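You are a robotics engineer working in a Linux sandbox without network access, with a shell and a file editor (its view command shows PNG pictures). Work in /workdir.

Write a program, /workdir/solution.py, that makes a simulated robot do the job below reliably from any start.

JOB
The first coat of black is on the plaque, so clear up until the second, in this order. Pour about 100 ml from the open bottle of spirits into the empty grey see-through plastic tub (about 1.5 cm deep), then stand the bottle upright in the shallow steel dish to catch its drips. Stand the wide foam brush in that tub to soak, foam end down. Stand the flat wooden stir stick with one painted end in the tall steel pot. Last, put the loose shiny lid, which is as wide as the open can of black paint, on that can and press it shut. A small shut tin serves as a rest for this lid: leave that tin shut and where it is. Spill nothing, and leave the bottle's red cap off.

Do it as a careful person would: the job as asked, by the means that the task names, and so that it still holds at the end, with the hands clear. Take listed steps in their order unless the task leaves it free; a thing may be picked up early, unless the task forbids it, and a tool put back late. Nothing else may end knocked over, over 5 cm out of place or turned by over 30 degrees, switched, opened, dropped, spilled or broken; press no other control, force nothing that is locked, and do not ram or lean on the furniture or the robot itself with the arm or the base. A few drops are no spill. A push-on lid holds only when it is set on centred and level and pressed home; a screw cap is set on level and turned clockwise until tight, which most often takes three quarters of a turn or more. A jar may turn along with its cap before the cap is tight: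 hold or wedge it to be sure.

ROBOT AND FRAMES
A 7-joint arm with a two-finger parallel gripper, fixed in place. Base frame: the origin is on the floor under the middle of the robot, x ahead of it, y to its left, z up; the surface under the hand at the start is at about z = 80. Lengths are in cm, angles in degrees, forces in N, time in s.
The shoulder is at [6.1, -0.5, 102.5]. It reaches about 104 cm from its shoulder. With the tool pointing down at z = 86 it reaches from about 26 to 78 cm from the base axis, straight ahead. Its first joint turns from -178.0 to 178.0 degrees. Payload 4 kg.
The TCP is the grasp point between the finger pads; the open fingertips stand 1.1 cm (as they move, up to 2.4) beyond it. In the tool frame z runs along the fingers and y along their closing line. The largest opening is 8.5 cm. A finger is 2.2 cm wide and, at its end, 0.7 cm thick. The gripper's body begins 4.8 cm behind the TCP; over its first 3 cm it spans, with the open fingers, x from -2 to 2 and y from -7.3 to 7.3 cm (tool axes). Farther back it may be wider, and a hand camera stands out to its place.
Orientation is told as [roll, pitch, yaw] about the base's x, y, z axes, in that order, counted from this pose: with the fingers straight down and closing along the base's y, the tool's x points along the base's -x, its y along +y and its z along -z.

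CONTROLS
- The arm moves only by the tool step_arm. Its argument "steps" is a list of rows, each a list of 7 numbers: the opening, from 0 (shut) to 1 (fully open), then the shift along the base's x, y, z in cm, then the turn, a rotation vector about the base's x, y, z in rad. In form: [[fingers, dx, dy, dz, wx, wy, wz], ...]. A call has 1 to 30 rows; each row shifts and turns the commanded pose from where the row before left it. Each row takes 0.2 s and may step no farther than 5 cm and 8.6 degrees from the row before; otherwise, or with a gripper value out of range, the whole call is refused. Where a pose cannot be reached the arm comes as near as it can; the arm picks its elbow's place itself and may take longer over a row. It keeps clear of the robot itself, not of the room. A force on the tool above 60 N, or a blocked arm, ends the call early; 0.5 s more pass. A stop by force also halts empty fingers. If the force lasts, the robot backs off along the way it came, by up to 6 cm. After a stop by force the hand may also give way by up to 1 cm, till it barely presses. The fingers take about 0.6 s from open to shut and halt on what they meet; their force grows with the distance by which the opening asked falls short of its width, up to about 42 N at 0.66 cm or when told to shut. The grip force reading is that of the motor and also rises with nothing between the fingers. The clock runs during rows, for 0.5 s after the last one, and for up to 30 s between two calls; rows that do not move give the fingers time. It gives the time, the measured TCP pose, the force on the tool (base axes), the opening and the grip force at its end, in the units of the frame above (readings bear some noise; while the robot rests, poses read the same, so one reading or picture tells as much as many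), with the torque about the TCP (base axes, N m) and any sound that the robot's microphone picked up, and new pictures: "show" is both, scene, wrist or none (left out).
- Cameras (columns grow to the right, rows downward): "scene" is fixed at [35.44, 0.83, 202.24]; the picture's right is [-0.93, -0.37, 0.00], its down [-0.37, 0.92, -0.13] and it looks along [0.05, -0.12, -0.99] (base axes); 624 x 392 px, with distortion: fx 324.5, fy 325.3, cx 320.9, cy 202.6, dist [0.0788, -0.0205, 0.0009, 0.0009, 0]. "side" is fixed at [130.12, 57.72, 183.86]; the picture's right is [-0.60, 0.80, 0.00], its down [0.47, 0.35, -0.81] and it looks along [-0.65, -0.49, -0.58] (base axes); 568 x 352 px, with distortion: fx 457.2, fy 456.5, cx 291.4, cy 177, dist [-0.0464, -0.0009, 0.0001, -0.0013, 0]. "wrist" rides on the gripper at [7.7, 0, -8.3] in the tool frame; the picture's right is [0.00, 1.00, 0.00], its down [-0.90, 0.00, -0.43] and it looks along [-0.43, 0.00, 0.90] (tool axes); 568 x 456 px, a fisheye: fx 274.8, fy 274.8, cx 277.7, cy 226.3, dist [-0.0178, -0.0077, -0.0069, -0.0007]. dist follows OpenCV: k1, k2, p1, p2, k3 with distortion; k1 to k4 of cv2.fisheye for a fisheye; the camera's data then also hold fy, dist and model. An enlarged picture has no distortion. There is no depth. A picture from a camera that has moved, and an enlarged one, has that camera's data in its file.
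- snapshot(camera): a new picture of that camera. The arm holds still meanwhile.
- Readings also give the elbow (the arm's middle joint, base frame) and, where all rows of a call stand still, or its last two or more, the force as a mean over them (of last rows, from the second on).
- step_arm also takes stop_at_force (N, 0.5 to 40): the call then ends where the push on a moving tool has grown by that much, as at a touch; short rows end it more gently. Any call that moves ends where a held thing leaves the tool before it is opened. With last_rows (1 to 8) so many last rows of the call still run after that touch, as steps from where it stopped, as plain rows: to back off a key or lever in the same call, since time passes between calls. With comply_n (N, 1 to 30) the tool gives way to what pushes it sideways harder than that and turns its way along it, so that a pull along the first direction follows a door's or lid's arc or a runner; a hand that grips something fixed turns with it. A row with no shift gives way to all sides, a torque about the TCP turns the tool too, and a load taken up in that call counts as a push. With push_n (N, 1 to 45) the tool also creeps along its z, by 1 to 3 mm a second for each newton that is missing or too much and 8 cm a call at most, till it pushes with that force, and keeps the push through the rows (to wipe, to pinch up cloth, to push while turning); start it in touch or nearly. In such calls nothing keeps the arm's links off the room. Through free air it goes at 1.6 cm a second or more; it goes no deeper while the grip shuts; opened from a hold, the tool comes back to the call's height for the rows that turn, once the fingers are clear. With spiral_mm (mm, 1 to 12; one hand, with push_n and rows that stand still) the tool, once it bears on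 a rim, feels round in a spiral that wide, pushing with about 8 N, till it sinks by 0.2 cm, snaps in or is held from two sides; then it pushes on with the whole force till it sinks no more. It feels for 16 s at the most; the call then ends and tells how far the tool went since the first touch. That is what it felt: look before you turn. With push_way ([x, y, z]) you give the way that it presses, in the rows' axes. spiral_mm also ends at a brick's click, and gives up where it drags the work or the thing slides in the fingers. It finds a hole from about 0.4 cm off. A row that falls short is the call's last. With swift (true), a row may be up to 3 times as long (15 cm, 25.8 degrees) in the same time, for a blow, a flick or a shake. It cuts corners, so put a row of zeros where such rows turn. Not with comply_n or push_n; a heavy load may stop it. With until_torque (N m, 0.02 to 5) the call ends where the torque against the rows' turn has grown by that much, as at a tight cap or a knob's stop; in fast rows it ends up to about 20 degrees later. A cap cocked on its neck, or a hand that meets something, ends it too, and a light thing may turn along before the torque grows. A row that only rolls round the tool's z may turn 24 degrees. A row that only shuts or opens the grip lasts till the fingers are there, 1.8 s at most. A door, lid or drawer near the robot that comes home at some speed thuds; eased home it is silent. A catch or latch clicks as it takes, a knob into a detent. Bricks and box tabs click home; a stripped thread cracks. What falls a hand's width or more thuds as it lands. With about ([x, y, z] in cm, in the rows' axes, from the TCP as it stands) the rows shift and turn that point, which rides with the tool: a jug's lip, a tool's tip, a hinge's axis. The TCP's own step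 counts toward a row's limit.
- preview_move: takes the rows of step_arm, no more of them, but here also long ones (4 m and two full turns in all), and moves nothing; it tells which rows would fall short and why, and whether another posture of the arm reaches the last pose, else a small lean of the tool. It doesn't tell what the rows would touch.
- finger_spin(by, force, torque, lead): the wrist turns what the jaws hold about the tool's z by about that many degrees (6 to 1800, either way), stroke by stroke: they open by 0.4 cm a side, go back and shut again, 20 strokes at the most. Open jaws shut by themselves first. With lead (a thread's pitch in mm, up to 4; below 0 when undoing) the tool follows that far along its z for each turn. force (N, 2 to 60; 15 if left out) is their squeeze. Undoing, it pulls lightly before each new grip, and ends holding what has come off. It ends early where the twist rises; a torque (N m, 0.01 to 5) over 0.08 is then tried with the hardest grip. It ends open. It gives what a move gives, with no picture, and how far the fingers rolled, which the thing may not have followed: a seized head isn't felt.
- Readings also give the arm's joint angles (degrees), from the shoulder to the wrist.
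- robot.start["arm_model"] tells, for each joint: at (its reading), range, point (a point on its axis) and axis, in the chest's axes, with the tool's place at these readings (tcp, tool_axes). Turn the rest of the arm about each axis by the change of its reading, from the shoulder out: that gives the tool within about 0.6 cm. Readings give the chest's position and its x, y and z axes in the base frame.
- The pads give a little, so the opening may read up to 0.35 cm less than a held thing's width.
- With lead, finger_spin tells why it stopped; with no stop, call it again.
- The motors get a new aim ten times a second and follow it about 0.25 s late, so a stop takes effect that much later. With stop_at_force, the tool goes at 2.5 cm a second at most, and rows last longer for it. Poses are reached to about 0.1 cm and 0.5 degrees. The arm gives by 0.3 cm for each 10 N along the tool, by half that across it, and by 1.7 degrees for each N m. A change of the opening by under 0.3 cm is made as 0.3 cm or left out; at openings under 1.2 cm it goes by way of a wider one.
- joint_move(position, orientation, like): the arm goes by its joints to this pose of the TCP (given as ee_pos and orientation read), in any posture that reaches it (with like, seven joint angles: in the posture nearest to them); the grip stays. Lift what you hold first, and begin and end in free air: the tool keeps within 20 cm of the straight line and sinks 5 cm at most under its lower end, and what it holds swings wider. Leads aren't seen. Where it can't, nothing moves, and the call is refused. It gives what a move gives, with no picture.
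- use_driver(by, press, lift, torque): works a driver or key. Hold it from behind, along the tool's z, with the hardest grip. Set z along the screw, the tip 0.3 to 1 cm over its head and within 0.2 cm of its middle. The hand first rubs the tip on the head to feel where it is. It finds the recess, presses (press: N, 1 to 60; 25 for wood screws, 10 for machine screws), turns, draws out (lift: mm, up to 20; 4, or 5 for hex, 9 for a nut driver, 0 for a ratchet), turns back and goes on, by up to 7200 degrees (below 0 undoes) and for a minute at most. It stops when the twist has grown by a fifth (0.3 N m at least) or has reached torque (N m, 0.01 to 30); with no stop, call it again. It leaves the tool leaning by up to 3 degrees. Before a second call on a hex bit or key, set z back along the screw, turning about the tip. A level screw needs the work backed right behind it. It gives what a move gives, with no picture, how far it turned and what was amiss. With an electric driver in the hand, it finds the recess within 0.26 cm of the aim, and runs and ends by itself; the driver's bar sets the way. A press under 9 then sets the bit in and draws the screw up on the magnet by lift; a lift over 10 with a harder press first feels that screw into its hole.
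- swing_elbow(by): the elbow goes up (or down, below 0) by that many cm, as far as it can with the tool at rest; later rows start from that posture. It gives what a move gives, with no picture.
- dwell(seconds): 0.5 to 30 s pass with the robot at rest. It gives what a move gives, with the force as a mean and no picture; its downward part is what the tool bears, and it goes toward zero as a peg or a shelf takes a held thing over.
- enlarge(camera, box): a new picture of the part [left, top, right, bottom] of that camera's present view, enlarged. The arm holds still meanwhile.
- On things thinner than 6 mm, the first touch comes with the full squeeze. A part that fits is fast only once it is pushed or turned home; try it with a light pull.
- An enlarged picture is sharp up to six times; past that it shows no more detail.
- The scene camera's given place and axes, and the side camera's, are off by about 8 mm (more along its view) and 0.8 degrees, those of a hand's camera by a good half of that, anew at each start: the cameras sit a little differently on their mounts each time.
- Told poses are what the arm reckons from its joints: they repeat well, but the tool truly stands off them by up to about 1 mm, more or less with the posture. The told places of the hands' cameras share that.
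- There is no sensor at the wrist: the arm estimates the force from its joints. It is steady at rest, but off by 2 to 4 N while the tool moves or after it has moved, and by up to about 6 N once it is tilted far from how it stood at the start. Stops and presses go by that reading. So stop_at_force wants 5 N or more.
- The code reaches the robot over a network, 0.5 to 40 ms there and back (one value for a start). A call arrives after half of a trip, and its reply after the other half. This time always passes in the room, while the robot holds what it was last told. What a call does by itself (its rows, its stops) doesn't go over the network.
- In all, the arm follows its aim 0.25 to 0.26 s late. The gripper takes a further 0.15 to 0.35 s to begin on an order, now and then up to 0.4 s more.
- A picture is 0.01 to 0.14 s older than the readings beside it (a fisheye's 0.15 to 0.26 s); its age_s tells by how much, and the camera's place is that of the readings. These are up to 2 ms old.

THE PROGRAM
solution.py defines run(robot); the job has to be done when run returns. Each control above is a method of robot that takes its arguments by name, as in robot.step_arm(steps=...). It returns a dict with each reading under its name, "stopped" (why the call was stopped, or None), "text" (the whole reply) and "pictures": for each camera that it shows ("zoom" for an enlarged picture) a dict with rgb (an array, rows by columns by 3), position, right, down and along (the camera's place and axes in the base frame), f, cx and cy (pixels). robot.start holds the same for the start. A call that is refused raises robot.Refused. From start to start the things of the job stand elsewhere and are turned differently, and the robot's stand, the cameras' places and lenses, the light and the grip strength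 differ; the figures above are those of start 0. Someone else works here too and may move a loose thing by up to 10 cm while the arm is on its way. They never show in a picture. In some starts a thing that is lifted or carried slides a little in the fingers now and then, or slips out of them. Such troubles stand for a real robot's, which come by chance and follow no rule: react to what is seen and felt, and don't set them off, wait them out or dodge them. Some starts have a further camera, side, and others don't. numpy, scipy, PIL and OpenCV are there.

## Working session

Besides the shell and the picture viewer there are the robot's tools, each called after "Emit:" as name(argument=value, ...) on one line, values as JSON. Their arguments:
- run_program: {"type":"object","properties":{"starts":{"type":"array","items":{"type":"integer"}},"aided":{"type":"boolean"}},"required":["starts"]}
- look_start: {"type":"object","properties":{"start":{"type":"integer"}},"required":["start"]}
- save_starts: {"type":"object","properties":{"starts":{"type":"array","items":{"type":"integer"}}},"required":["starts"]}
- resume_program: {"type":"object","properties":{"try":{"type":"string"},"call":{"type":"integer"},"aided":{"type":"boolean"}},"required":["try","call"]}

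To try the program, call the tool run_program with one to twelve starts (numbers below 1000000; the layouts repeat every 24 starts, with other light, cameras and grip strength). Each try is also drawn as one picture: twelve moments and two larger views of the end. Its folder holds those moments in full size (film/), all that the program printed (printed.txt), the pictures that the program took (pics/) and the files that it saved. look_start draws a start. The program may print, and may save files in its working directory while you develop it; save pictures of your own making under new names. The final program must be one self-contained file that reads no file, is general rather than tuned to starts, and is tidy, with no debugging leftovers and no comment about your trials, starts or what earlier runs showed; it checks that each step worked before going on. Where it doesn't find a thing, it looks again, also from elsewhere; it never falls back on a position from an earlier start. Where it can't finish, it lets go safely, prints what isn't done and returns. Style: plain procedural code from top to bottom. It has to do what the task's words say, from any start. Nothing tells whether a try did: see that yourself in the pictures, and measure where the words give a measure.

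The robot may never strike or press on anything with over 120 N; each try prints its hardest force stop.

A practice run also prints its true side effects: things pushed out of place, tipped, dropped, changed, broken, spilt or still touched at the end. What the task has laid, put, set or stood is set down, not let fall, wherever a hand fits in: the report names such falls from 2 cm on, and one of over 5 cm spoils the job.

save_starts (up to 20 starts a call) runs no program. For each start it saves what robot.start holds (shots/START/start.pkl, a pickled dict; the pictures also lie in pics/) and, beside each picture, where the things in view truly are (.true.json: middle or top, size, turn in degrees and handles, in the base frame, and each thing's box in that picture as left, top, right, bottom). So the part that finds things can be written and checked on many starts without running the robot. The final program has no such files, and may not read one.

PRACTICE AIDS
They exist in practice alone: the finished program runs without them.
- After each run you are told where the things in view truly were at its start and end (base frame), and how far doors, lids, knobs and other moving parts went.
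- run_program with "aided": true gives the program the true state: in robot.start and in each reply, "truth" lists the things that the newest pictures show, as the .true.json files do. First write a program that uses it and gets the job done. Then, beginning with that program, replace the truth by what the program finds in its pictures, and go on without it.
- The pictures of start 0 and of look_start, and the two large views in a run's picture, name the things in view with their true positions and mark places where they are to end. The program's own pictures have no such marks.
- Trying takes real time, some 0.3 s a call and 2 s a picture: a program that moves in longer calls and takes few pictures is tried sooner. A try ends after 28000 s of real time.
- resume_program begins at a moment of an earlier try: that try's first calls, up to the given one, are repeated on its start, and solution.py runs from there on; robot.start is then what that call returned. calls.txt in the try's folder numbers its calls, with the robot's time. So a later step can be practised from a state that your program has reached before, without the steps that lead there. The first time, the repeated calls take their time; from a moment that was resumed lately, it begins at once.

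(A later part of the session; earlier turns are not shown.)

Emit:
run_program(starts=[237,238,239,240,242,243,244,245,246,247,248,308])

```text
start 237: the program ran to its end; ended at 521 s after 330 calls; force stops 0; side effects: none; picture: runs/055_start237/film.png
truly, at the start (base frame, cm): spirits bottle middle [65.1, 36.6, 92.1], turned 43.0 degrees; rinsing tub middle [61.1, 16.7, 84.7], turned 79.0 degrees; dish top [38.6, 38.2, 80.4], turned -133.0 degrees; wide foam brush middle [59.3, -6.9, 80.8], turned 60.0 degrees; stir stick middle [51.0, 18.0, 80.2], turned -90.0 degrees; brush pot middle [37.8, -45.9, 85.2], turned 32.0 degrees; black enamel can middle [81.7, 11.6, 85.4], turned 47.0 degrees; black enamel can lid middle [43.0, -5.0, 87.9], turned -90.0 degrees; small enamel tin middle [43.0, -5.0, 83.5], turned -90.0 degrees
truly, at the end (base frame, cm): spirits bottle middle [38.7, 38.2, 92.5], turned 150.0 degrees; rinsing tub middle [61.1, 16.7, 84.7], turned 79.0 degrees; dish top [38.6, 38.2, 80.4], turned -133.0 degrees; wide foam brush middle [62.6, 20.7, 90.0], turned -111.0 degrees; stir stick middle [42.6, -45.0, 93.1], turned -169.0 degrees; brush pot middle [37.8, -45.9, 85.2], turned 32.0 degrees; black enamel can middle [81.8, 11.6, 85.4], turned 47.0 degrees; black enamel can lid middle [81.8, 11.6, 90.8], turned -86.0 degrees; wide foam brush head middle [60.8, 16.1, 83.3]; paint can key middle [105.0, 9.8, 80.3], turned -90.0 degrees; dust rag middle [85.2, 43.3, 80.3], its own corners [[70.9, 56.0, 80.3], [72.3, 30.0, 80.4], [98.6, 31.2, 80.3], [97.1, 57.1, 80.4]], 100% lying open
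truly, parts that move: left table drawer slides from 0 (shut) to 320 (open) mm: 0 at the start, 0 to 0 on the way, 0 at the end; turntable tray turns from 0 (shut) to 360 (open) degrees: -0 at the start, -0 to -0 on the way, -0 at the end
All done.

start 238: the program ran to its end; ended at 496 s after 327 calls; force stops 0; side effects: none; picture: runs/055_start238/film.png
truly, at the start (base frame, cm): spirits bottle middle [75.0, -7.9, 92.1], turned 49.0 degrees; rinsing tub middle [60.5, -24.0, 84.7], turned -9.0 degrees; dish top [62.2, 16.0, 80.4], turned -18.0 degrees; wide foam brush middle [51.5, -44.7, 80.8], turned -79.0 degrees; stir stick middle [56.3, -15.0, 80.2], turned 48.0 degrees; brush pot middle [0.7, -41.6, 85.2], turned -115.0 degrees; black enamel can middle [69.9, -53.2, 85.4], turned -99.0 degrees
truly, at the end (base frame, cm): spirits bottle middle [62.3, 16.0, 92.5], turned 56.0 degrees; rinsing tub middle [60.5, -24.0, 84.7], turned -9.0 degrees; dish top [62.2, 16.0, 80.4], turned -18.0 degrees; wide foam brush middle [63.6, -21.1, 89.9], turned -139.0 degrees; stir stick middle [4.6, -44.5, 93.1], turned 143.0 degrees; brush pot middle [0.7, -41.6, 85.2], turned -115.0 degrees; black enamel can middle [69.9, -53.2, 85.4], turned -99.0 degrees; black enamel can lid middle [69.9, -53.2, 90.8], turned -68.0 degrees; paint can key middle [81.2, -60.2, 80.3], turned -135.0 degrees; wide foam brush head middle [59.8, -24.6, 83.3]; desk fan vanes middle [112.5, -50.6, 106.5], turned to 0.0 degrees (shut 0.0, open 180.0)
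truly, parts that move: turntable tray turns from 0 (shut) to 360 (open) degrees: -0 at the start, -0 to -0 on the way, -0 at the end; desk fan vanes turns from 0 (shut) to 180 (open) degrees: 0 at the start, 0 to 0 on the way, 0 at the end; desk fan speed dial turns from 0 (shut) to 120 (open) degrees: 0 at the start, 0 to 0 on the way, 0 at the end
All done.

start 239: the program ran to its end; ended at 514 s after 333 calls; force stops 0; side effects: none; picture: runs/055_start239/film.png
truly, at the start (base frame, cm): spirits bottle middle [69.4, -16.0, 92.1], turned -23.0 degrees; rinsing tub middle [49.8, -34.9, 84.7], turned 124.0 degrees; dish top [58.3, 8.0, 80.4], turned 126.0 degrees; wide foam brush middle [31.9, -47.7, 80.8], turned 17.0 degrees; stir stick middle [44.7, -26.2, 80.2], turned 36.0 degrees; brush pot middle [9.3, -52.1, 85.2], turned 118.0 degrees; black enamel can middle [60.3, -47.0, 85.4], turned 120.0 degrees; black enamel can lid middle [19.8, -33.9, 87.9], turned -135.0 degrees; small enamel tin middle [19.8, -33.9, 83.5], turned -135.0 degrees; wide foam brush head middle [39.9, -45.2, 81.1]
truly, at the end (base frame, cm): spirits bottle middle [58.3, 8.1, 92.5], turned -18.0 degrees; rinsing tub middle [49.8, -34.9, 84.7], turned 124.0 degrees; wide foam brush middle [51.2, -32.5, 92.1], turned -122.0 degrees; stir stick middle [5.8, -55.5, 93.1], turned 44.0 degrees; brush pot middle [9.3, -52.1, 85.2], turned 118.0 degrees; black enamel can middle [60.4, -47.0, 85.4], turned 120.0 degrees; black enamel can lid middle [60.4, -47.0, 90.8], turned -133.0 degrees; wide foam brush head middle [50.3, -34.0, 83.9]; paint can key middle [74.1, -67.3, 80.3], turned -135.0 degrees; dust rag middle [83.8, -29.5, 80.3], its own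 corners [[82.7, -10.5, 80.3], [65.3, -29.9, 80.4], [84.7, -47.6, 80.3], [102.0, -28.3, 80.4]], 100% lying open
truly, parts that move: desk fan vanes turns from 0 (shut) to 180 (open) degrees: 0 at the start, 0 to 0 on the way, 0 at the end; turntable tray turns from 0 (shut) to 360 (open) degrees: -0 at the start, -0 to -0 on the way, -0 at the end; desk fan speed dial turns from 0 (shut) to 120 (open) degrees: 0 at the start, 0 to 0 on the way, 0 at the end
All done.

start 240: the program ran to its end; ended at 544 s after 327 calls; force stops 0; side effects: none; picture: runs/055_start240/film.png
truly, at the start (base frame, cm): spirits bottle middle [59.1, 28.1, 92.1], turned -37.0 degrees; rinsing tub middle [55.2, 4.0, 84.7], turned 128.0 degrees; dish top [30.5, 14.7, 80.4], turned -19.0 degrees; wide foam brush middle [61.3, -28.2, 80.8], turned -114.0 degrees; stir stick middle [46.0, -2.0, 80.2], turned -90.0 degrees; brush pot middle [27.5, -49.2, 85.2], turned -129.0 degrees; black enamel can middle [80.4, -13.8, 85.4], turned -111.0 degrees; steel parts dish middle [30.5, 14.7, 82.0], turned -19.0 degrees; lid middle [50.0, 30.0, 81.1], turned -90.0 degrees
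truly, at the end (base frame, cm): spirits bottle middle [30.4, 14.8, 92.5], turned -65.0 degrees; rinsing tub middle [55.2, 4.0, 84.7], turned 128.0 degrees; wide foam brush middle [56.2, 8.2, 89.9], turned -103.0 degrees; stir stick middle [32.3, -49.5, 93.1], turned 176.0 degrees; brush pot middle [27.5, -49.2, 85.2], turned -129.0 degrees; black enamel can middle [80.5, -13.8, 85.4], turned -111.0 degrees; black enamel can lid middle [80.5, -13.8, 90.8], turned -103.0 degrees; paint can key middle [100.0, -10.2, 80.3], turned -90.0 degrees; wide foam brush head middle [55.1, 3.2, 83.3]; dust rag middle [80.2, 23.3, 80.3], its own corners [[65.9, 36.0, 80.3], [67.3, 10.0, 80.4], [93.6, 11.2, 80.3], [92.1, 37.1, 80.4]], 100% lying open
truly, parts that move: desk fan vanes turns from 0 (shut) to 180 (open) degrees: 0 at the start, 0 to 0 on the way, 0 at the end; turntable tray turns from 0 (shut) to 360 (open) degrees: -0 at the start, -0 to -0 on the way, -0 at the end
All done.

start 242: the program ran to its end; ended at 538 s after 337 calls; force stops 0; side effects: none; picture: runs/055_start242/film.png
truly, at the start (base frame, cm): spirits bottle middle [60.4, 52.6, 92.1], turned 118.0 degrees; rinsing tub middle [64.1, 17.1, 84.7], turned -16.0 degrees; dish top [33.5, 36.2, 80.4], turned -177.0 degrees; wide foam brush middle [53.0, -0.4, 80.8], turned 57.0 degrees; stir stick middle [48.0, 28.6, 80.2], turned 79.0 degrees; brush pot middle [31.8, -12.4, 85.2], turned -108.0 degrees; black enamel can middle [85.1, 6.7, 85.4], turned -48.0 degrees; black enamel can lid middle [38.0, 5.0, 87.9], turned -90.0 degrees; small enamel tin middle [38.0, 5.0, 83.5], turned -90.0 degrees; wide foam brush head middle [57.6, 6.5, 81.1]; steel parts dish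 middle [33.5, 36.2, 82.0], turned -177.0 degrees
truly, at the end (base frame, cm): spirits bottle middle [33.4, 36.8, 92.5], turned -157.0 degrees; rinsing tub middle [64.1, 17.1, 84.7], turned -16.0 degrees; wide foam brush middle [62.0, 20.8, 90.0], turned -59.0 degrees; stir stick middle [32.2, -17.2, 93.1], turned 95.0 degrees; brush pot middle [31.8, -12.4, 85.2], turned -108.0 degrees; black enamel can middle [85.2, 6.7, 85.4], turned -48.0 degrees; black enamel can lid middle [85.2, 6.7, 90.8], turned -37.0 degrees; wide foam brush head middle [64.5, 16.5, 83.2]; paint can key middle [100.0, 19.8, 80.3], turned -90.0 degrees; half-painted plaque middle [78.7, -31.0, 82.8], turned -68.0 degrees; scrap pine board middle [79.9, -30.1, 80.9], turned -68.0 degrees
truly, parts that move: turntable tray turns from 0 (shut) to 360 (open) degrees: -0 at the start, -0 to -0 on the way, -0 at the end
All done.

start 243: the program ran to its end; ended at 620 s after 395 calls; force stops 0; side effects: none; picture: runs/055_start243/film.png
truly, at the start (base frame, cm): spirits bottle middle [67.9, -15.7, 92.1], turned -141.0 degrees; rinsing tub middle [61.2, -27.3, 84.7], turned 145.0 degrees; dish top [49.8, 3.4, 80.4], turned -31.0 degrees; wide foam brush middle [42.7, -41.5, 80.8], turned 4.0 degrees; stir stick middle [52.3, -19.8, 80.2], turned -135.0 degrees; brush pot middle [7.8, -33.9, 85.2], turned -28.0 degrees; black enamel can middle [63.3, -55.6, 85.4], turned -50.0 degrees; black enamel can lid middle [30.4, -30.4, 87.9], turned -135.0 degrees; small enamel tin middle [30.4, -30.4, 83.5], turned -135.0 degrees; wide foam brush head middle [51.1, -41.0, 81.1]; steel parts dish middle [49.8, 3.4, 82.0], turned -31.0 degrees
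truly, at the end (base frame, cm): spirits bottle middle [50.1, 3.0, 92.5], turned -131.0 degrees; rinsing tub middle [61.2, -27.3, 84.7], turned 145.0 degrees; wide foam brush middle [61.2, -31.6, 90.0], turned 88.0 degrees; stir stick middle [12.0, -36.4, 93.1], turned 150.0 degrees; brush pot middle [7.8, -33.9, 85.2], turned -28.0 degrees; black enamel can middle [63.4, -55.8, 85.4], turned -50.0 degrees; black enamel can lid middle [63.4, -55.8, 90.8], turned -82.0 degrees; paint can key middle [84.8, -63.7, 80.3], turned -135.0 degrees; wide foam brush head middle [61.4, -26.7, 83.3]; lid middle [30.4, -30.4, 87.3], turned -135.0 degrees
truly, parts that move: middle table drawer slides from 0 (shut) to 320 (open) mm: 0 at the start, 0 to 0 on the way, 0 at the end; turntable tray turns from 0 (shut) to 360 (open) degrees: -0 at the start, -0 to -0 on the way, -0 at the end
Trying to stand the stick in the pot: a move ended early (stopped in row 5: the held thing left the tool; the commanded pose is now the measured one).
All done.

start 244: the program ran to its end; ended at 534 s after 335 calls; force stops 0; side effects: none; picture: runs/055_start244/film.png
truly, at the start (base frame, cm): spirits bottle middle [77.7, -8.4, 92.1], turned 46.0 degrees; rinsing tub middle [60.3, -27.4, 84.7], turned 48.0 degrees; dish top [52.5, 12.8, 80.4], turned 60.0 degrees; wide foam brush middle [42.3, -36.1, 80.8], turned 22.0 degrees; stir stick middle [53.7, -10.6, 80.2], turned -136.0 degrees; brush pot middle [1.3, -39.6, 85.2], turned -170.0 degrees; black enamel can middle [58.7, -48.1, 85.4], turned -13.0 degrees; steel parts dish middle [52.5, 12.8, 82.0], turned 60.0 degrees; black enamel can lid middle [26.9, -26.9, 87.9], turned -135.0 degrees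; small enamel tin middle [26.9, -26.9, 83.5], turned -135.0 degrees; lid middle [74.2, 3.5, 81.1], turned -135.0 degrees; wide foam brush head middle [50.1, -33.0, 81.1]
truly, at the end (base frame, cm): spirits bottle middle [52.7, 12.8, 92.5], turned 37.0 degrees; rinsing tub middle [60.3, -27.4, 84.7], turned 48.0 degrees; dish top [52.5, 12.8, 80.4], turned 60.0 degrees; wide foam brush middle [60.1, -30.3, 92.1], turned 89.0 degrees; stir stick middle [4.9, -42.9, 93.2], turned 139.0 degrees; brush pot middle [1.3, -39.6, 85.2], turned -170.0 degrees; black enamel can middle [58.8, -48.2, 85.4], turned -13.0 degrees; black enamel can lid middle [58.8, -48.2, 90.8], turned -164.0 degrees; wide foam brush head middle [60.1, -28.5, 84.0]; paint can key middle [81.2, -60.2, 80.3], turned -135.0 degrees; lid middle [26.9, -26.9, 87.3], turned -135.0 degrees; small enamel tin middle [26.9, -26.9, 83.5], turned -135.0 degrees
truly, parts that move: left table drawer slides from 0 (shut) to 320 (open) mm: 0 at the start, 0 to 0 on the way, 0 at the end; turntable tray turns from 0 (shut) to 360 (open) degrees: -0 at the start, -0 to -0 on the way, -0 at the end
All done.

start 245: the program ran to its end; ended at 576 s after 379 calls; force stops 0; side effects: none; picture: runs/055_start245/film.png
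truly, at the start (base frame, cm): spirits bottle middle [60.5, -26.8, 92.1], turned 147.0 degrees; rinsing tub middle [50.1, -35.1, 84.7], turned -95.0 degrees; dish top [53.0, 14.2, 80.4], turned -121.0 degrees; wide foam brush middle [25.0, -44.6, 80.8], turned -166.0 degrees; stir stick middle [45.3, -19.8, 80.2], turned -135.0 degrees; brush pot middle [4.6, -49.1, 85.2], turned -72.0 degrees; black enamel can middle [57.4, -63.3, 85.4], turned 53.0 degrees; black enamel can lid middle [23.3, -30.4, 87.9], turned -135.0 degrees; small enamel tin middle [23.3, -30.4, 83.5], turned -135.0 degrees
truly, at the end (base frame, cm): spirits bottle middle [52.8, 14.1, 92.5], turned -163.0 degrees; rinsing tub middle [50.1, -35.1, 84.7], turned -95.0 degrees; wide foam brush middle [53.9, -33.1, 90.0], turned -152.0 degrees; stir stick middle [8.9, -51.3, 93.1], turned 153.0 degrees; brush pot middle [4.6, -49.1, 85.2], turned -72.0 degrees; black enamel can middle [57.5, -63.5, 85.4], turned 53.0 degrees; black enamel can lid middle [57.5, -63.5, 90.8], turned -166.0 degrees; paint can key middle [77.7, -63.7, 80.3], turned -135.0 degrees; wide foam brush head middle [49.5, -35.5, 83.3]; half-painted plaque middle [26.7, -84.6, 82.8], turned -113.0 degrees; scrap pine board middle [28.2, -84.8, 80.9], turned -113.0 degrees
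truly, parts that move: desk fan speed dial turns from 0 (shut) to 120 (open) degrees: 0 at the start, 0 to 0 on the way, 0 at the end; turntable tray turns from 0 (shut) to 360 (open) degrees: -0 at the start, -0 to -0 on the way, -0 at the end; left table drawer slides from 0 (shut) to 320 (open) mm: 0 at the start, 0 to 0 on the way, 0 at the end
Trying to pour the spirits into the tub: the bottle slid in the fingers as it was lifted.
All done.

start 246: the program ran to its end; ended at 540 s after 331 calls; force stops 0; side effects: none; picture: runs/055_start246/film.png
truly, at the start (base frame, cm): spirits bottle middle [57.6, -25.4, 92.1], turned 134.0 degrees; rinsing tub middle [46.9, -31.3, 84.7], turned -20.0 degrees; dish top [57.6, 2.8, 80.4], turned 49.0 degrees; wide foam brush middle [23.0, -53.4, 80.8], turned 29.0 degrees; stir stick middle [33.1, -32.0, 80.2], turned 140.0 degrees; brush pot middle [5.2, -43.4, 85.2], turned 22.0 degrees; black enamel can middle [59.7, -63.6, 85.4], turned -64.0 degrees; steel parts dish middle [57.6, 2.8, 82.0], turned 49.0 degrees
truly, at the end (base frame, cm): spirits bottle middle [57.5, 2.9, 92.5], turned -167.0 degrees; rinsing tub middle [46.9, -31.3, 84.7], turned -20.0 degrees; dish top [57.6, 2.8, 80.4], turned 49.0 degrees; wide foam brush middle [50.9, -28.9, 90.5], turned -149.0 degrees; stir stick middle [0.7, -45.2, 93.1], turned 22.0 degrees; brush pot middle [5.2, -43.4, 85.2], turned 22.0 degrees; black enamel can middle [59.7, -63.7, 85.4], turned -64.0 degrees; black enamel can lid middle [59.7, -63.7, 90.8], turned -60.0 degrees; paint can key middle [74.1, -67.3, 80.3], turned -135.0 degrees; wide foam brush head middle [47.0, -31.3, 83.5]
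truly, parts that move: desk fan vanes turns from 0 (shut) to 180 (open) degrees: 0 at the start, 0 to 0 on the way, 0 at the end; turntable tray turns from 0 (shut) to 360 (open) degrees: -0 at the start, -0 to -0 on the way, -0 at the end; desk fan speed dial turns from 0 (shut) to 120 (open) degrees: 0 at the start, 0 to 0 on the way, 0 at the end
All done.

start 247: the program ran to its end; ended at 484 s after 340 calls; force stops 0; side effects: none; picture: runs/055_start247/film.png
truly, at the start (base frame, cm): spirits bottle middle [64.8, -13.0, 92.1], turned 39.0 degrees; rinsing tub middle [56.9, -26.6, 84.7], turned -76.0 degrees; dish top [47.7, 6.4, 80.4], turned 97.0 degrees; wide foam brush middle [20.7, -53.0, 80.8], turned -168.0 degrees; stir stick middle [41.2, -25.7, 80.2], turned -134.0 degrees; brush pot middle [4.7, -31.5, 85.2], turned -72.0 degrees; black enamel can middle [49.4, -53.8, 85.4], turned -121.0 degrees; black enamel can lid middle [23.3, -30.4, 87.9], turned -135.0 degrees; small enamel tin middle [23.3, -30.4, 83.5], turned -135.0 degrees
truly, at the end (base frame, cm): spirits bottle middle [47.8, 6.4, 92.5], turned 46.0 degrees; rinsing tub middle [56.9, -26.6, 84.7], turned -76.0 degrees; wide foam brush middle [60.7, -24.7, 89.8], turned -153.0 degrees; stir stick middle [0.5, -34.0, 93.1], turned 31.0 degrees; brush pot middle [4.7, -31.5, 85.2], turned -72.0 degrees; black enamel can middle [49.4, -53.8, 85.4], turned -122.0 degrees; black enamel can lid middle [49.4, -53.8, 90.8], turned -71.0 degrees; wide foam brush head middle [56.1, -27.1, 83.3]; lid middle [23.3, -30.4, 87.3], turned -135.0 degrees; paint can key middle [77.7, -63.7, 80.3], turned -135.0 degrees; small enamel tin middle [23.3, -30.4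, 83.5], turned -135.0 degrees; half-painted plaque middle [26.7, -84.6, 82.8], turned -113.0 degrees; scrap pine board middle [28.2, -84.8, 80.9], turned -113.0 degrees
truly, parts that move: turntable tray turns from 0 (shut) to 360 (open) degrees: 0 at the start, 0 to 0 on the way, 0 at the end; middle table drawer slides from 0 (shut) to 320 (open) mm: 0 at the start, 0 to 0 on the way, 0 at the end
All done.

start 248: the program ran to its end; ended at 530 s after 334 calls; force stops 0; side effects: none; picture: runs/055_start248/film.png
truly, at the start (base frame, cm): spirits bottle middle [69.0, -12.0, 92.1], turned -135.0 degrees; rinsing tub middle [58.3, -25.1, 84.7], turned 16.0 degrees; dish top [49.6, 12.7, 80.4], turned -158.0 degrees; wide foam brush middle [36.8, -40.6, 80.8], turned -163.0 degrees; stir stick middle [48.8, -16.3, 80.2], turned -135.0 degrees; brush pot middle [9.3, -33.9, 85.2], turned -19.0 degrees; black enamel can middle [71.8, -51.4, 85.4], turned 1.0 degrees; black enamel can lid middle [26.9, -26.9, 87.9], turned -135.0 degrees; small enamel tin middle [26.9, -26.9, 83.5], turned -135.0 degrees; wide foam brush head middle [28.8, -43.1, 81.1]
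truly, at the end (base frame, cm): spirits bottle middle [49.5, 12.5, 92.5], turned -123.0 degrees; rinsing tub middle [58.3, -25.1, 84.7], turned 16.0 degrees; dish top [49.6, 12.7, 80.4], turned -158.0 degrees; wide foam brush middle [62.0, -22.8, 90.1], turned -150.0 degrees; stir stick middle [13.4, -36.3, 93.2], turned 150.0 degrees; brush pot middle [9.3, -33.9, 85.2], turned -19.0 degrees; black enamel can middle [72.0, -51.6, 85.4], turned 1.0 degrees; black enamel can lid middle [72.0, -51.6, 90.8], turned -76.0 degrees; paint can key middle [81.2, -60.2, 80.3], turned -135.0 degrees; wide foam brush head middle [57.8, -25.3, 83.3]; desk fan vanes middle [112.5, -50.6, 106.5], turned to 0.0 degrees (shut 0.0, open 180.0); dust rag middle [90.9, -22.5, 80.3], its own corners [[89.7, -3.4, 80.3], [72.4, -22.8, 80.4], [91.8, -40.6, 80.3], [109.1, -21.2, 80.4]], 100% lying open; desk fan speed dial middle [109.8, -51.5, 84.7], turned to 0.0 degrees (shut 0.0, open 120.0)
truly, parts that move: left table drawer slides from 0 (shut) to 320 (open) mm: 0 at the start, 0 to 0 on the way, 0 at the end; middle table drawer slides from 0 (shut) to 320 (open) mm: 0 at the start, 0 to 0 on the way, 0 at the end; turntable tray turns from 0 (shut) to 360 (open) degrees: -0 at the start, -0 to -0 on the way, -0 at the end; desk fan speed dial turns from 0 (shut) to 120 (open) degrees: 0 at the start, 0 to 0 on the way, 0 at the end; desk fan vanes turns from 0 (shut) to 180 (open) degrees: 0 at the start, 0 to 0 on the way, 0 at the end
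All done.

start 308: the program ran to its end; ended at 538 s after 342 calls; force stops 0; side effects: none; picture: runs/055_start308/film.png
truly, at the start (base frame, cm): spirits bottle middle [62.3, 20.6, 92.1], turned 177.0 degrees; rinsing tub middle [61.6, 1.1, 84.7], turned 0.0 degrees; dish top [33.9, 33.9, 80.4], turned 135.0 degrees; wide foam brush middle [56.1, -24.8, 81.8], turned -41.0 degrees; stir stick middle [52.8, 22.3, 80.2], turned 88.0 degrees; brush pot middle [30.9, -40.2, 85.2], turned 109.0 degrees; black enamel can middle [75.7, -1.9, 85.4], turned 87.0 degrees; black enamel can lid middle [38.0, -10.0, 87.9], turned -90.0 degrees; small enamel tin middle [38.0, -10.0, 83.5], turned -90.0 degrees; wide foam brush head middle [62.3, -30.2, 82.9]; turntable tray middle [58.3, -48.9, 85.1], turned to 0.1 degrees (shut 0.0, open 360.0)
truly, at the end (base frame, cm): spirits bottle middle [34.1, 33.8, 92.5], turned -63.0 degrees; rinsing tub middle [61.6, 1.1, 84.7], turned 0.0 degrees; wide foam brush middle [64.3, 4.5, 89.9], turned -130.0 degrees; stir stick middle [28.5, -44.4, 93.1], turned 60.0 degrees; brush pot middle [30.9, -40.2, 85.2], turned 110.0 degrees; black enamel can middle [75.7, -1.9, 85.4], turned 87.0 degrees; black enamel can lid middle [75.7, -1.9, 90.8], turned -84.0 degrees; wide foam brush head middle [61.1, 0.6, 83.2]; paint can key middle [100.0, 4.8, 80.3], turned -90.0 degrees; lid middle [38.0, -10.0, 87.3], turned -90.0 degrees
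truly, parts that move: turntable tray turns from 0 (shut) to 360 (open) degrees: 0.1 at the start, 0.1 to 0.1 on the way, 0.1 at the end
All done.
```

```bash
cd /workdir && cmp solution.py final_052.py && echo same && python depth.py /tmp/d055.png 055_start237:61.1,16.7 055_start238:60.5,-24 055_start239:49.8,-34.9 055_start240:55.2,4 055_start242:64.1,17.1 055_start243:61.2,-27.3 055_start244:60.3,-27.4 055_start245:50.1,-35.1 055_start246:46.9,-31.3 055_start247:56.9,-26.6 055_start248:58.3,-25.1 055_start308:61.6,1.1
```

```text
same
055_start237 [(1.42, 67), (2.03, 111)]
055_start238 [(1.57, 78), (1.93, 103)]
055_start239 [(1.52, 74), (1.92, 103)]
055_start240 [(1.43, 68), (1.82, 96)]
055_start242 [None, None]
055_start243 [(1.51, 74), (1.92, 103)]
055_start244 [(1.24, 54), (1.85, 98)]
055_start245 [(1.63, 82), (1.99, 108)]
055_start246 [(1.44, 68), (1.85, 98)]
055_start247 [(1.74, 90), (1.99, 108)]
055_start248 [(1.4, 65), (1.85, 98)]
055_start308 [(1.67, 85), (1.98, 107)]
```

```bash
cd /workdir && ls && cat depth.py && cat src/e25.py && wc solution.py
```

```text
__pycache__
boards.pkl
cal.pkl
cal2.pkl
core.py
depth.py
depth2.py
dev.py
dump.py
dump2.py
ed.py
expo.pkl
fake.py
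fin.sh
final.py
final_038.py
final_042.py
final_049.py
final_050.py
final_052.py
layouts.pkl
mk.sh
mm.py
mont.py
pics
runs
shots
solution.py
src
src_027
src_033
src_038
src_042
src_049
start0
sum.sh
sum2.sh
sum3.sh
surv.pkl
t91.txt
t96.txt
t96a.txt
t_1.py
t_10.py
t_11.py
t_12.py
t_13.py
t_14.py
t_15.py
t_16.py
t_2.py
t_20.py
t_21.py
t_22.py
t_23.py
t_24.py
t_3.py
t_30.py
t_31.py
t_4.py
t_40.py
t_41.py
t_42.py
t_5.py
t_50.py
t_51.py
t_52.py
t_6.py
t_60.py
t_61.py
t_62.py
t_63.py
t_64.py
t_65.py
t_66.py
t_67.py
t_68.py
t_7.py
t_70.py
t_71.py
t_72.py
t_73.py
t_74.py
t_75.py
t_76.py
t_8.py
t_80.py
t_81.py
t_82.py
t_83.py
t_84.py
t_85.py
t_86.py
t_9.py
t_90.py
t_91.py
t_92.py
t_93.py
t_94.py
t_95.py
t_96.py
t_97.py
t_98.py
t_data.py
t_level.py
t_m.py
t_plan.py
t_run.py
t_tr.py
why.py
"""usage: depth.py out.png run:x,y ...  - measures the liquid line in the wrist zooms of clean runs"""
import sys, glob, json, numpy as np, cv2
from PIL import Image
import core as S
tiles=[]
for arg in sys.argv[2:]:
    d,xy=arg.split(':'); S.things['tub']=np.array([float(v) for v in xy.split(',')])
    res=[]
    for j in sorted(glob.glob(f'runs/{d}/pics/*_zoom.json')):
        p=json.load(open(j))
        if p['position'][2]>150: continue
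        rgb=np.array(Image.open(j[:-5]+'.png').convert('RGB')).astype(np.float32)
        view=dict(p,camera='wrist',position=np.array(p['position']),axes=np.array([p[k] for k in('right','down','along')]),clear=np.ones(rgb.shape[:2],np.float32))
        white=S.white_of(rgb.reshape(-1,3)); view['colour']=rgb/white
        place,sights=max((S.pinned([view],'tub',S.things['tub']+o,0.7) for o in ([0,0],[.5,0],[-.5,0],[0,.5],[0,-.5])),key=lambda f:f[1][0]['score'] if f[1] else 0)
        old=S.things['tub']; S.things['tub']=place
        h=S.liquid_line(view,1.9); S.things['tub']=old
        res.append(h)
        im=rgb.astype(np.uint8).copy()
        eye=view['position']
        for hh,col in ((S.LINE_OF_NONE+100/72,(0,255,0)),):
            for a in (-50,-46,46,50):
                q=S.project(view,S.point(place,hh)+4.8*S.level(S.heading_of(place-eye[:2])+a))
                cv2.circle(im,tuple(int(v) for v in q),2,col,-1)
        im=cv2.resize(im,(320,int(320*im.shape[0]/im.shape[1])))[:320]
        t=np.zeros((320,320,3),np.uint8); t[:len(im)]=im
        cv2.putText(t,f"{d[-6:]} {h and round(h,2)}",(4,16),0,0.5,(255,0,0),1)
        last=t
    tiles.append(last)
    print(d,[h and (round(h,2),round((h-S.LINE_OF_NONE)*72)) for h in res])
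while len(tiles)%4: tiles.append(np.zeros_like(tiles[0]))
Image.fromarray(np.vstack([np.hstack(tiles[i:i+4]) for i in range(0,len(tiles),4)])).save(sys.argv[1])
def run(robot):
    import traceback
    robot=dev_setup(robot)
    try:
        arm.update(held=None,leeway=1.2,cameras=['wrist','scene'])
        things.update(bottle=np.array([25.7,48.6]),dish=np.array([25.8,48.5]),tub=np.array([66.9,20.]),can=np.array([76.2,.8]),lid=np.array([38.,-5]),pot=np.array([34.8,-39.3]))
        def dumps(*_):
            out=[]
            for h in range(0,360,30):
                for sd in (-1,1):
                    for hh,dip in ((15,90),(25,90),(25,70),(25,55)):
                      for ax in (0,90,180,270):
                        hold=point(things['tub']+4.9*level(h)[:2],8.5),aimed(h+90*sd,dip); up=shifted(hold,hh*UP)
                        tips=[(up[0],turn(level(h+ax),a)@up[1]) for a in range(-10,-111,-10)]
                        out.append({'hold':hold,'up':up,'tips':tips,'legs':[leg([up]+line(up,hold)+line(hold,up)+tips,SHUT_FINGERS,['tub'])]})
            return out
        o=plan([dumps],'dump',anew=True); set_fingers(3); begin(o); move([o['hold']],cm=2); set_fingers(0); move([o['up']],cm=2); move(o['tips'],degrees=4); pause(8)
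    except Exception: print(traceback.format_exc()[-1500:])
  2132  13411 104497 solution.py
```

View /tmp/d055.png

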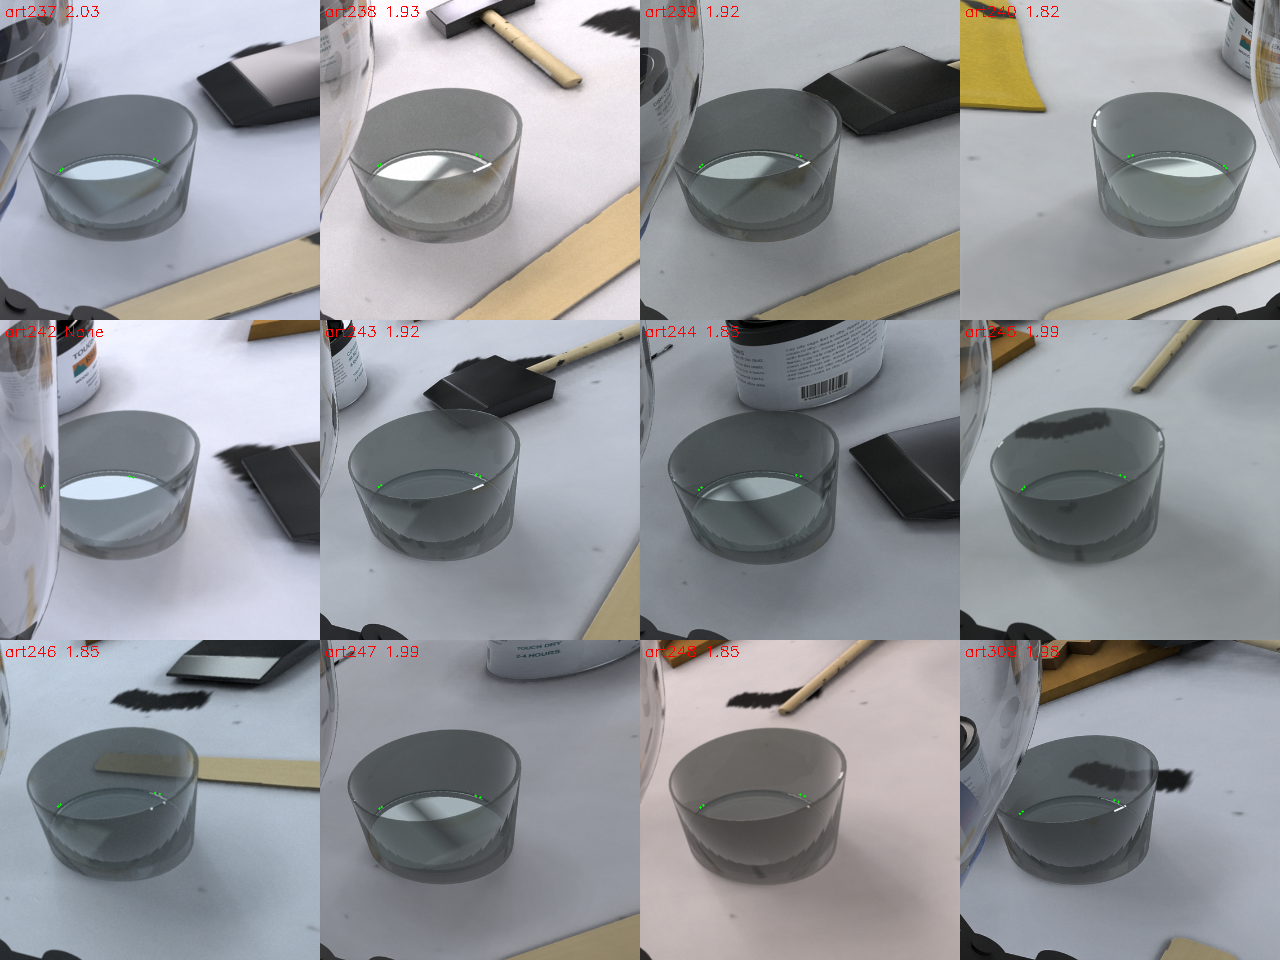

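```bash
cd /workdir && ls runs/055_start242 runs/055_start242/pics | head -100; cat runs/055_start242/printed.txt; cat runs/055_start242/calls.txt | head -120
```

```text
runs/055_start242:
calls.txt
film
film.png
pics
printed.txt
solution.py

runs/055_start242/pics:
000_scene.json
000_scene.png
000_side.json
000_side.png
000_wrist.json
000_wrist.png
005_wrist.json
005_wrist.png
008_wrist.json
008_wrist.png
012_wrist.json
012_wrist.png
015_wrist.json
015_wrist.png
020_wrist.json
020_wrist.png
022_scene.json
022_scene.png
023_side.json
023_side.png
026_wrist.json
026_wrist.png
027_scene.json
027_scene.png
028_side.json
028_side.png
038_wrist.json
038_wrist.png
039_scene.json
039_scene.png
040_side.json
040_side.png
044_wrist.json
044_wrist.png
045_scene.json
045_scene.png
046_side.json
046_side.png
051_wrist.json
051_wrist.png
052_scene.json
052_scene.png
053_side.json
053_side.png
056_wrist.json
056_wrist.png
057_scene.json
057_scene.png
058_side.json
058_side.png
064_wrist.json
064_wrist.png
068_wrist.json
068_wrist.png
069_scene.json
069_scene.png
070_side.json
070_side.png
074_wrist.json
074_wrist.png
075_scene.json
075_scene.png
076_side.json
076_side.png
083_wrist.json
083_wrist.png
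090_wrist.json
090_wrist.png
096_wrist.json
096_wrist.png
103_wrist.json
103_wrist.png
110_wrist.json
110_wrist.png
116_wrist.json
116_wrist.png
123_wrist.json
123_wrist.png
136_wrist.json
136_wrist.png
139_wrist.json
139_wrist.png
140_scene.json
140_scene.png
141_side.json
141_side.png
142_zoom.json
142_zoom.png
145_wrist.json
145_wrist.png
146_scene.json
All done.
1 4.3 s joint_move
2 8.4 s joint_move
3 9.4 s dwell
4 9.4 s snapshot
5 11.9 s joint_move
6 12.9 s dwell
7 13.0 s snapshot
8 15.5 s joint_move
9 16.5 s dwell
10 16.6 s snapshot
11 18.9 s joint_move
12 20.0 s dwell
13 20.0 s snapshot
14 22.1 s joint_move
15 24.6 s joint_move
16 25.6 s dwell
17 25.6 s snapshot
18 26.8 s dwell
19 26.8 s snapshot
20 26.9 s snapshot
21 55.3 s dwell
22 55.3 s snapshot
23 55.4 s snapshot
24 55.5 s snapshot
25 62.1 s step_arm
26 65.5 s joint_move
27 68.7 s joint_move
28 71.9 s joint_move
29 73.5 s joint_move
30 74.5 s dwell
31 74.5 s snapshot
32 74.6 s snapshot
33 74.7 s snapshot
34 78.7 s step_arm
35 79.7 s dwell
36 79.7 s snapshot
37 79.8 s snapshot
38 79.9 s snapshot
39 81.2 s step_arm
40 81.9 s step_arm
41 83.4 s step_arm
42 84.5 s dwell
43 84.5 s snapshot
44 84.6 s snapshot
45 84.7 s snapshot
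46 86.3 s step_arm
47 87.3 s dwell
48 87.3 s snapshot
49 87.4 s snapshot
50 87.5 s snapshot
51 89.8 s step_arm
52 91.9 s step_arm
53 93.8 s step_arm
54 95.8 s step_arm
55 95.8 s snapshot
56 100.9 s step_arm
57 101.9 s dwell
58 102.0 s snapshot
59 102.0 s snapshot
60 102.1 s snapshot
61 108.3 s step_arm
62 109.3 s dwell
63 109.3 s snapshot
64 109.5 s snapshot
65 109.5 s snapshot
66 112.2 s step_arm
67 113.2 s dwell
68 114.2 s dwell
69 115.3 s dwell
70 116.3 s dwell
71 116.3 s snapshot
72 117.3 s step_arm
73 118.3 s dwell
74 119.4 s dwell
75 120.4 s dwell
76 121.4 s dwell
77 121.4 s snapshot
78 122.4 s step_arm
79 123.4 s dwell
80 124.5 s dwell
81 125.5 s dwell
82 126.5 s dwell
83 126.5 s snapshot
84 127.5 s step_arm
85 128.5 s dwell
86 129.5 s dwell
87 130.6 s dwell
88 131.6 s dwell
89 131.6 s snapshot
90 132.5 s step_arm
91 133.6 s dwell
92 134.6 s dwell
93 135.6 s dwell
94 136.6 s dwell
95 136.6 s snapshot
96 137.7 s step_arm
97 138.7 s dwell
98 139.7 s dwell
99 140.7 s dwell
100 141.8 s dwell
101 141.8 s snapshot
102 142.8 s step_arm
103 143.8 s dwell
104 144.8 s dwell
105 145.8 s dwell
106 146.9 s dwell
107 146.9 s snapshot
108 147.9 s step_arm
109 148.9 s dwell
110 149.9 s dwell
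111 150.9 s dwell
112 152.0 s dwell
113 153.0 s dwell
114 154.0 s dwell
115 155.1 s dwell
116 156.1 s dwell
117 160.8 s step_arm
118 160.8 s snapshot
119 164.0 s step_arm
120 165.0 s dwell
```

```bash
cd /workdir && sed -n 120,260p runs/055_start242/calls.txt | tr '\n' ';'; echo; ls runs/055_start242/pics | grep zoom; cat mk.sh; cat depth2.py; ls runs | tail -20; ls shots | head -50
```

```text
120 165.0 s dwell;121 165.0 s snapshot;122 165.1 s snapshot;123 165.2 s snapshot;124 165.3 s enlarge;125 170.0 s step_arm;126 171.0 s dwell;127 171.0 s snapshot;128 171.1 s snapshot;129 171.2 s snapshot;130 177.3 s step_arm;131 178.3 s dwell;132 178.4 s snapshot;133 178.4 s snapshot;134 178.6 s snapshot;135 182.0 s step_arm;136 183.0 s dwell;137 184.1 s dwell;138 185.1 s dwell;139 186.1 s dwell;140 186.2 s snapshot;141 187.2 s step_arm;142 188.2 s dwell;143 189.2 s dwell;144 190.2 s dwell;145 191.2 s dwell;146 191.3 s snapshot;147 192.3 s step_arm;148 193.3 s dwell;149 194.3 s dwell;150 195.3 s dwell;151 196.4 s dwell;152 197.4 s dwell;153 198.4 s dwell;154 199.5 s dwell;155 200.5 s dwell;156 201.5 s dwell;157 206.5 s step_arm;158 206.6 s snapshot;159 209.8 s step_arm;160 210.8 s dwell;161 210.9 s snapshot;162 211.0 s snapshot;163 211.0 s snapshot;164 211.1 s enlarge;165 218.0 s step_arm;166 219.3 s step_arm;167 220.3 s dwell;168 220.4 s snapshot;169 220.5 s snapshot;170 220.5 s snapshot;171 221.9 s step_arm;172 222.6 s step_arm;173 223.9 s step_arm;174 225.0 s dwell;175 225.0 s snapshot;176 225.1 s snapshot;177 225.2 s snapshot;178 228.8 s step_arm;179 230.5 s step_arm;180 232.2 s step_arm;181 234.4 s step_arm;182 235.4 s dwell;183 235.4 s snapshot;184 235.5 s snapshot;185 235.6 s snapshot;186 257.5 s dwell;187 257.5 s snapshot;188 257.6 s snapshot;189 257.7 s snapshot;190 275.5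 s step_arm;191 277.8 s joint_move;192 281.2 s joint_move;193 284.5 s joint_move;194 287.9 s joint_move;195 288.9 s dwell;196 289.0 s snapshot;197 289.1 s snapshot;198 289.2 s snapshot;199 294.9 s step_arm;200 295.9 s dwell;201 295.9 s snapshot;202 296.1 s snapshot;203 296.1 s snapshot;204 299.7 s step_arm;205 302.1 s step_arm;206 303.1 s step_arm;207 305.2 s step_arm;208 307.3 s step_arm;209 307.3 s snapshot;210 314.0 s step_arm;211 315.0 s dwell;212 315.0 s snapshot;213 315.1 s snapshot;214 315.2 s snapshot;215 315.8 s enlarge;216 315.9 s enlarge;217 319.3 s step_arm;218 322.6 s step_arm;219 325.5 s step_arm;220 327.4 s step_arm;221 329.1 s step_arm;222 331.3 s step_arm;223 332.3 s dwell;224 332.3 s snapshot;225 332.4 s snapshot;226 332.5 s snapshot;227 332.6 s snapshot;228 337.5 s joint_move;229 341.9 s joint_move;230 343.4 s joint_move;231 344.5 s dwell;232 344.5 s snapshot;233 344.6 s snapshot;234 344.7 s snapshot;235 370.0 s dwell;236 370.0 s snapshot;237 370.1 s snapshot;238 370.2 s snapshot;239 387.4 s step_arm;240 391.7 s joint_move;241 395.9 s joint_move;242 397.5 s joint_move;243 398.6 s dwell;244 398.6 s snapshot;245 398.7 s snapshot;246 398.8 s snapshot;247 403.6 s step_arm;248 404.7 s dwell;249 404.7 s snapshot;250 404.8 s snapshot;251 404.8 s snapshot;252 407.6 s step_arm;253 410.1 s step_arm;254 411.0 s step_arm;255 412.9 s step_arm;256 415.1 s step_arm;257 415.1 s snapshot;258 423.6 s step_arm;259 424.9 s step_arm;260 425.9 s dwell;
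142_zoom.json
142_zoom.png
185_zoom.json
185_zoom.png
239_zoom.json
239_zoom.png
240_zoom.json
240_zoom.png
291_zoom.json
291_zoom.png
292_zoom.json
292_zoom.png
340_zoom.json
340_zoom.png
341_zoom.json
341_zoom.png
cd /workdir; cat src/a_head.py src/b_arm.py $(ls src/c_*.py 2>/dev/null) src/d_bottle.py src/d_stand.py src/d_lid.py $(ls src/f_*.py 2>/dev/null) > core.py; cat core.py src/x_dev.py > dev.py
[ -n "$1" ] && cat dev.py $@ > solution.py; true
import sys, glob, json, numpy as np, cv2
from PIL import Image
from scipy import ndimage
import core as S
rows=[]
for arg in sys.argv[2:]:
    d,xy=arg.split(':'); S.things['tub']=np.array([float(v) for v in xy.split(',')])
    j=[j for j in sorted(glob.glob(f'runs/{d}/pics/*_zoom.json')) if json.load(open(j))['position'][2]<150][int(__import__("os").environ.get("K","-1"))]
    p=json.load(open(j))
    rgb=np.array(Image.open(j[:-5]+'.png').convert('RGB')).astype(np.float32)
    view=dict(p,camera='wrist',position=np.array(p['position']),axes=np.array([p[k] for k in('right','down','along')]),clear=np.ones(rgb.shape[:2],np.float32))
    white=S.white_of(rgb.reshape(-1,3)); view['colour']=rgb/white
    place,sights=S.pinned([view],'tub',S.things['tub'],1.5)
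    print(d,place-S.things['tub'],[round(s['score'],2) for s in sights])
    eye=view['position']; heights=np.arange(0.5,4.5,0.03)
    outwards=np.array([S.level(S.heading_of(place-eye[:2])+a) for a in range(-50,51)])
    wall=S.point(place,0)+4.77*outwards+heights[:,None,None]*S.UP
    colour,shown=S.sampled(view,wall)
    mouth=wall+(eye-wall)*(80+9.45-wall[...,2:])/(eye[2]-wall[...,2:])
    shown&=np.linalg.norm(mouth[...,:2]-place,axis=2)<4.57
    steps=ndimage.gaussian_filter(np.log(colour[...,0]+0.05),(2.5,3),order=(1,0))
    strength=(np.tanh(steps/0.02)*shown).sum(1).clip(0)/np.maximum(shown.sum(1),40)
    e=(strength==ndimage.maximum_filter(strength,5))&(strength>0.1)
    print([(round(h,2),round(s,2)) for h,s in zip(heights[e],strength[e])])
    un=cv2.resize((colour[::-1]*300).clip(0,255).astype(np.uint8),(404,536),interpolation=cv2.INTER_CUBIC)
    for h in (1,1.5,2,2.5,3):
        y=int((heights[-1]-h)/0.03*4); cv2.line(un,(0,y),(25,y),(0,255,0),1); cv2.putText(un,str(h),(28,y+4),0,.45,(0,255,0),1)
    im=rgb.astype(np.uint8).copy()
    for r,h in((4.97,9.45),):
        for q in S.project(view,S.ring(place,r,h,40)): cv2.circle(im,tuple(int(v) for v in q),1,(255,0,0),-1)
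    im=cv2.resize(im,(536,536))
    rows.append(np.hstack([im,un]))
Image.fromarray(np.vstack(rows)).save(sys.argv[1])
052_start230
052_start231
052_start232
052_start233
052_start234
052_start235
053_start226
054_start226
055_start237
055_start238
055_start239
055_start240
055_start242
055_start243
055_start244
055_start245
055_start246
055_start247
055_start248
055_start308
0
10
1000
1001
1002
1003
1004
1005
1006
1007
1008
1010
1011
1012
1013
1014
1015
1016
1017
1018
1019
1020
1021
1022
1023
1024
1025
1026
1027
1028
1029
1030
1031
1032
1034
1035
1036
1037
1038
1039
1040
1041
1042
1043
1044
1045
1046
1047
1048
1049
```

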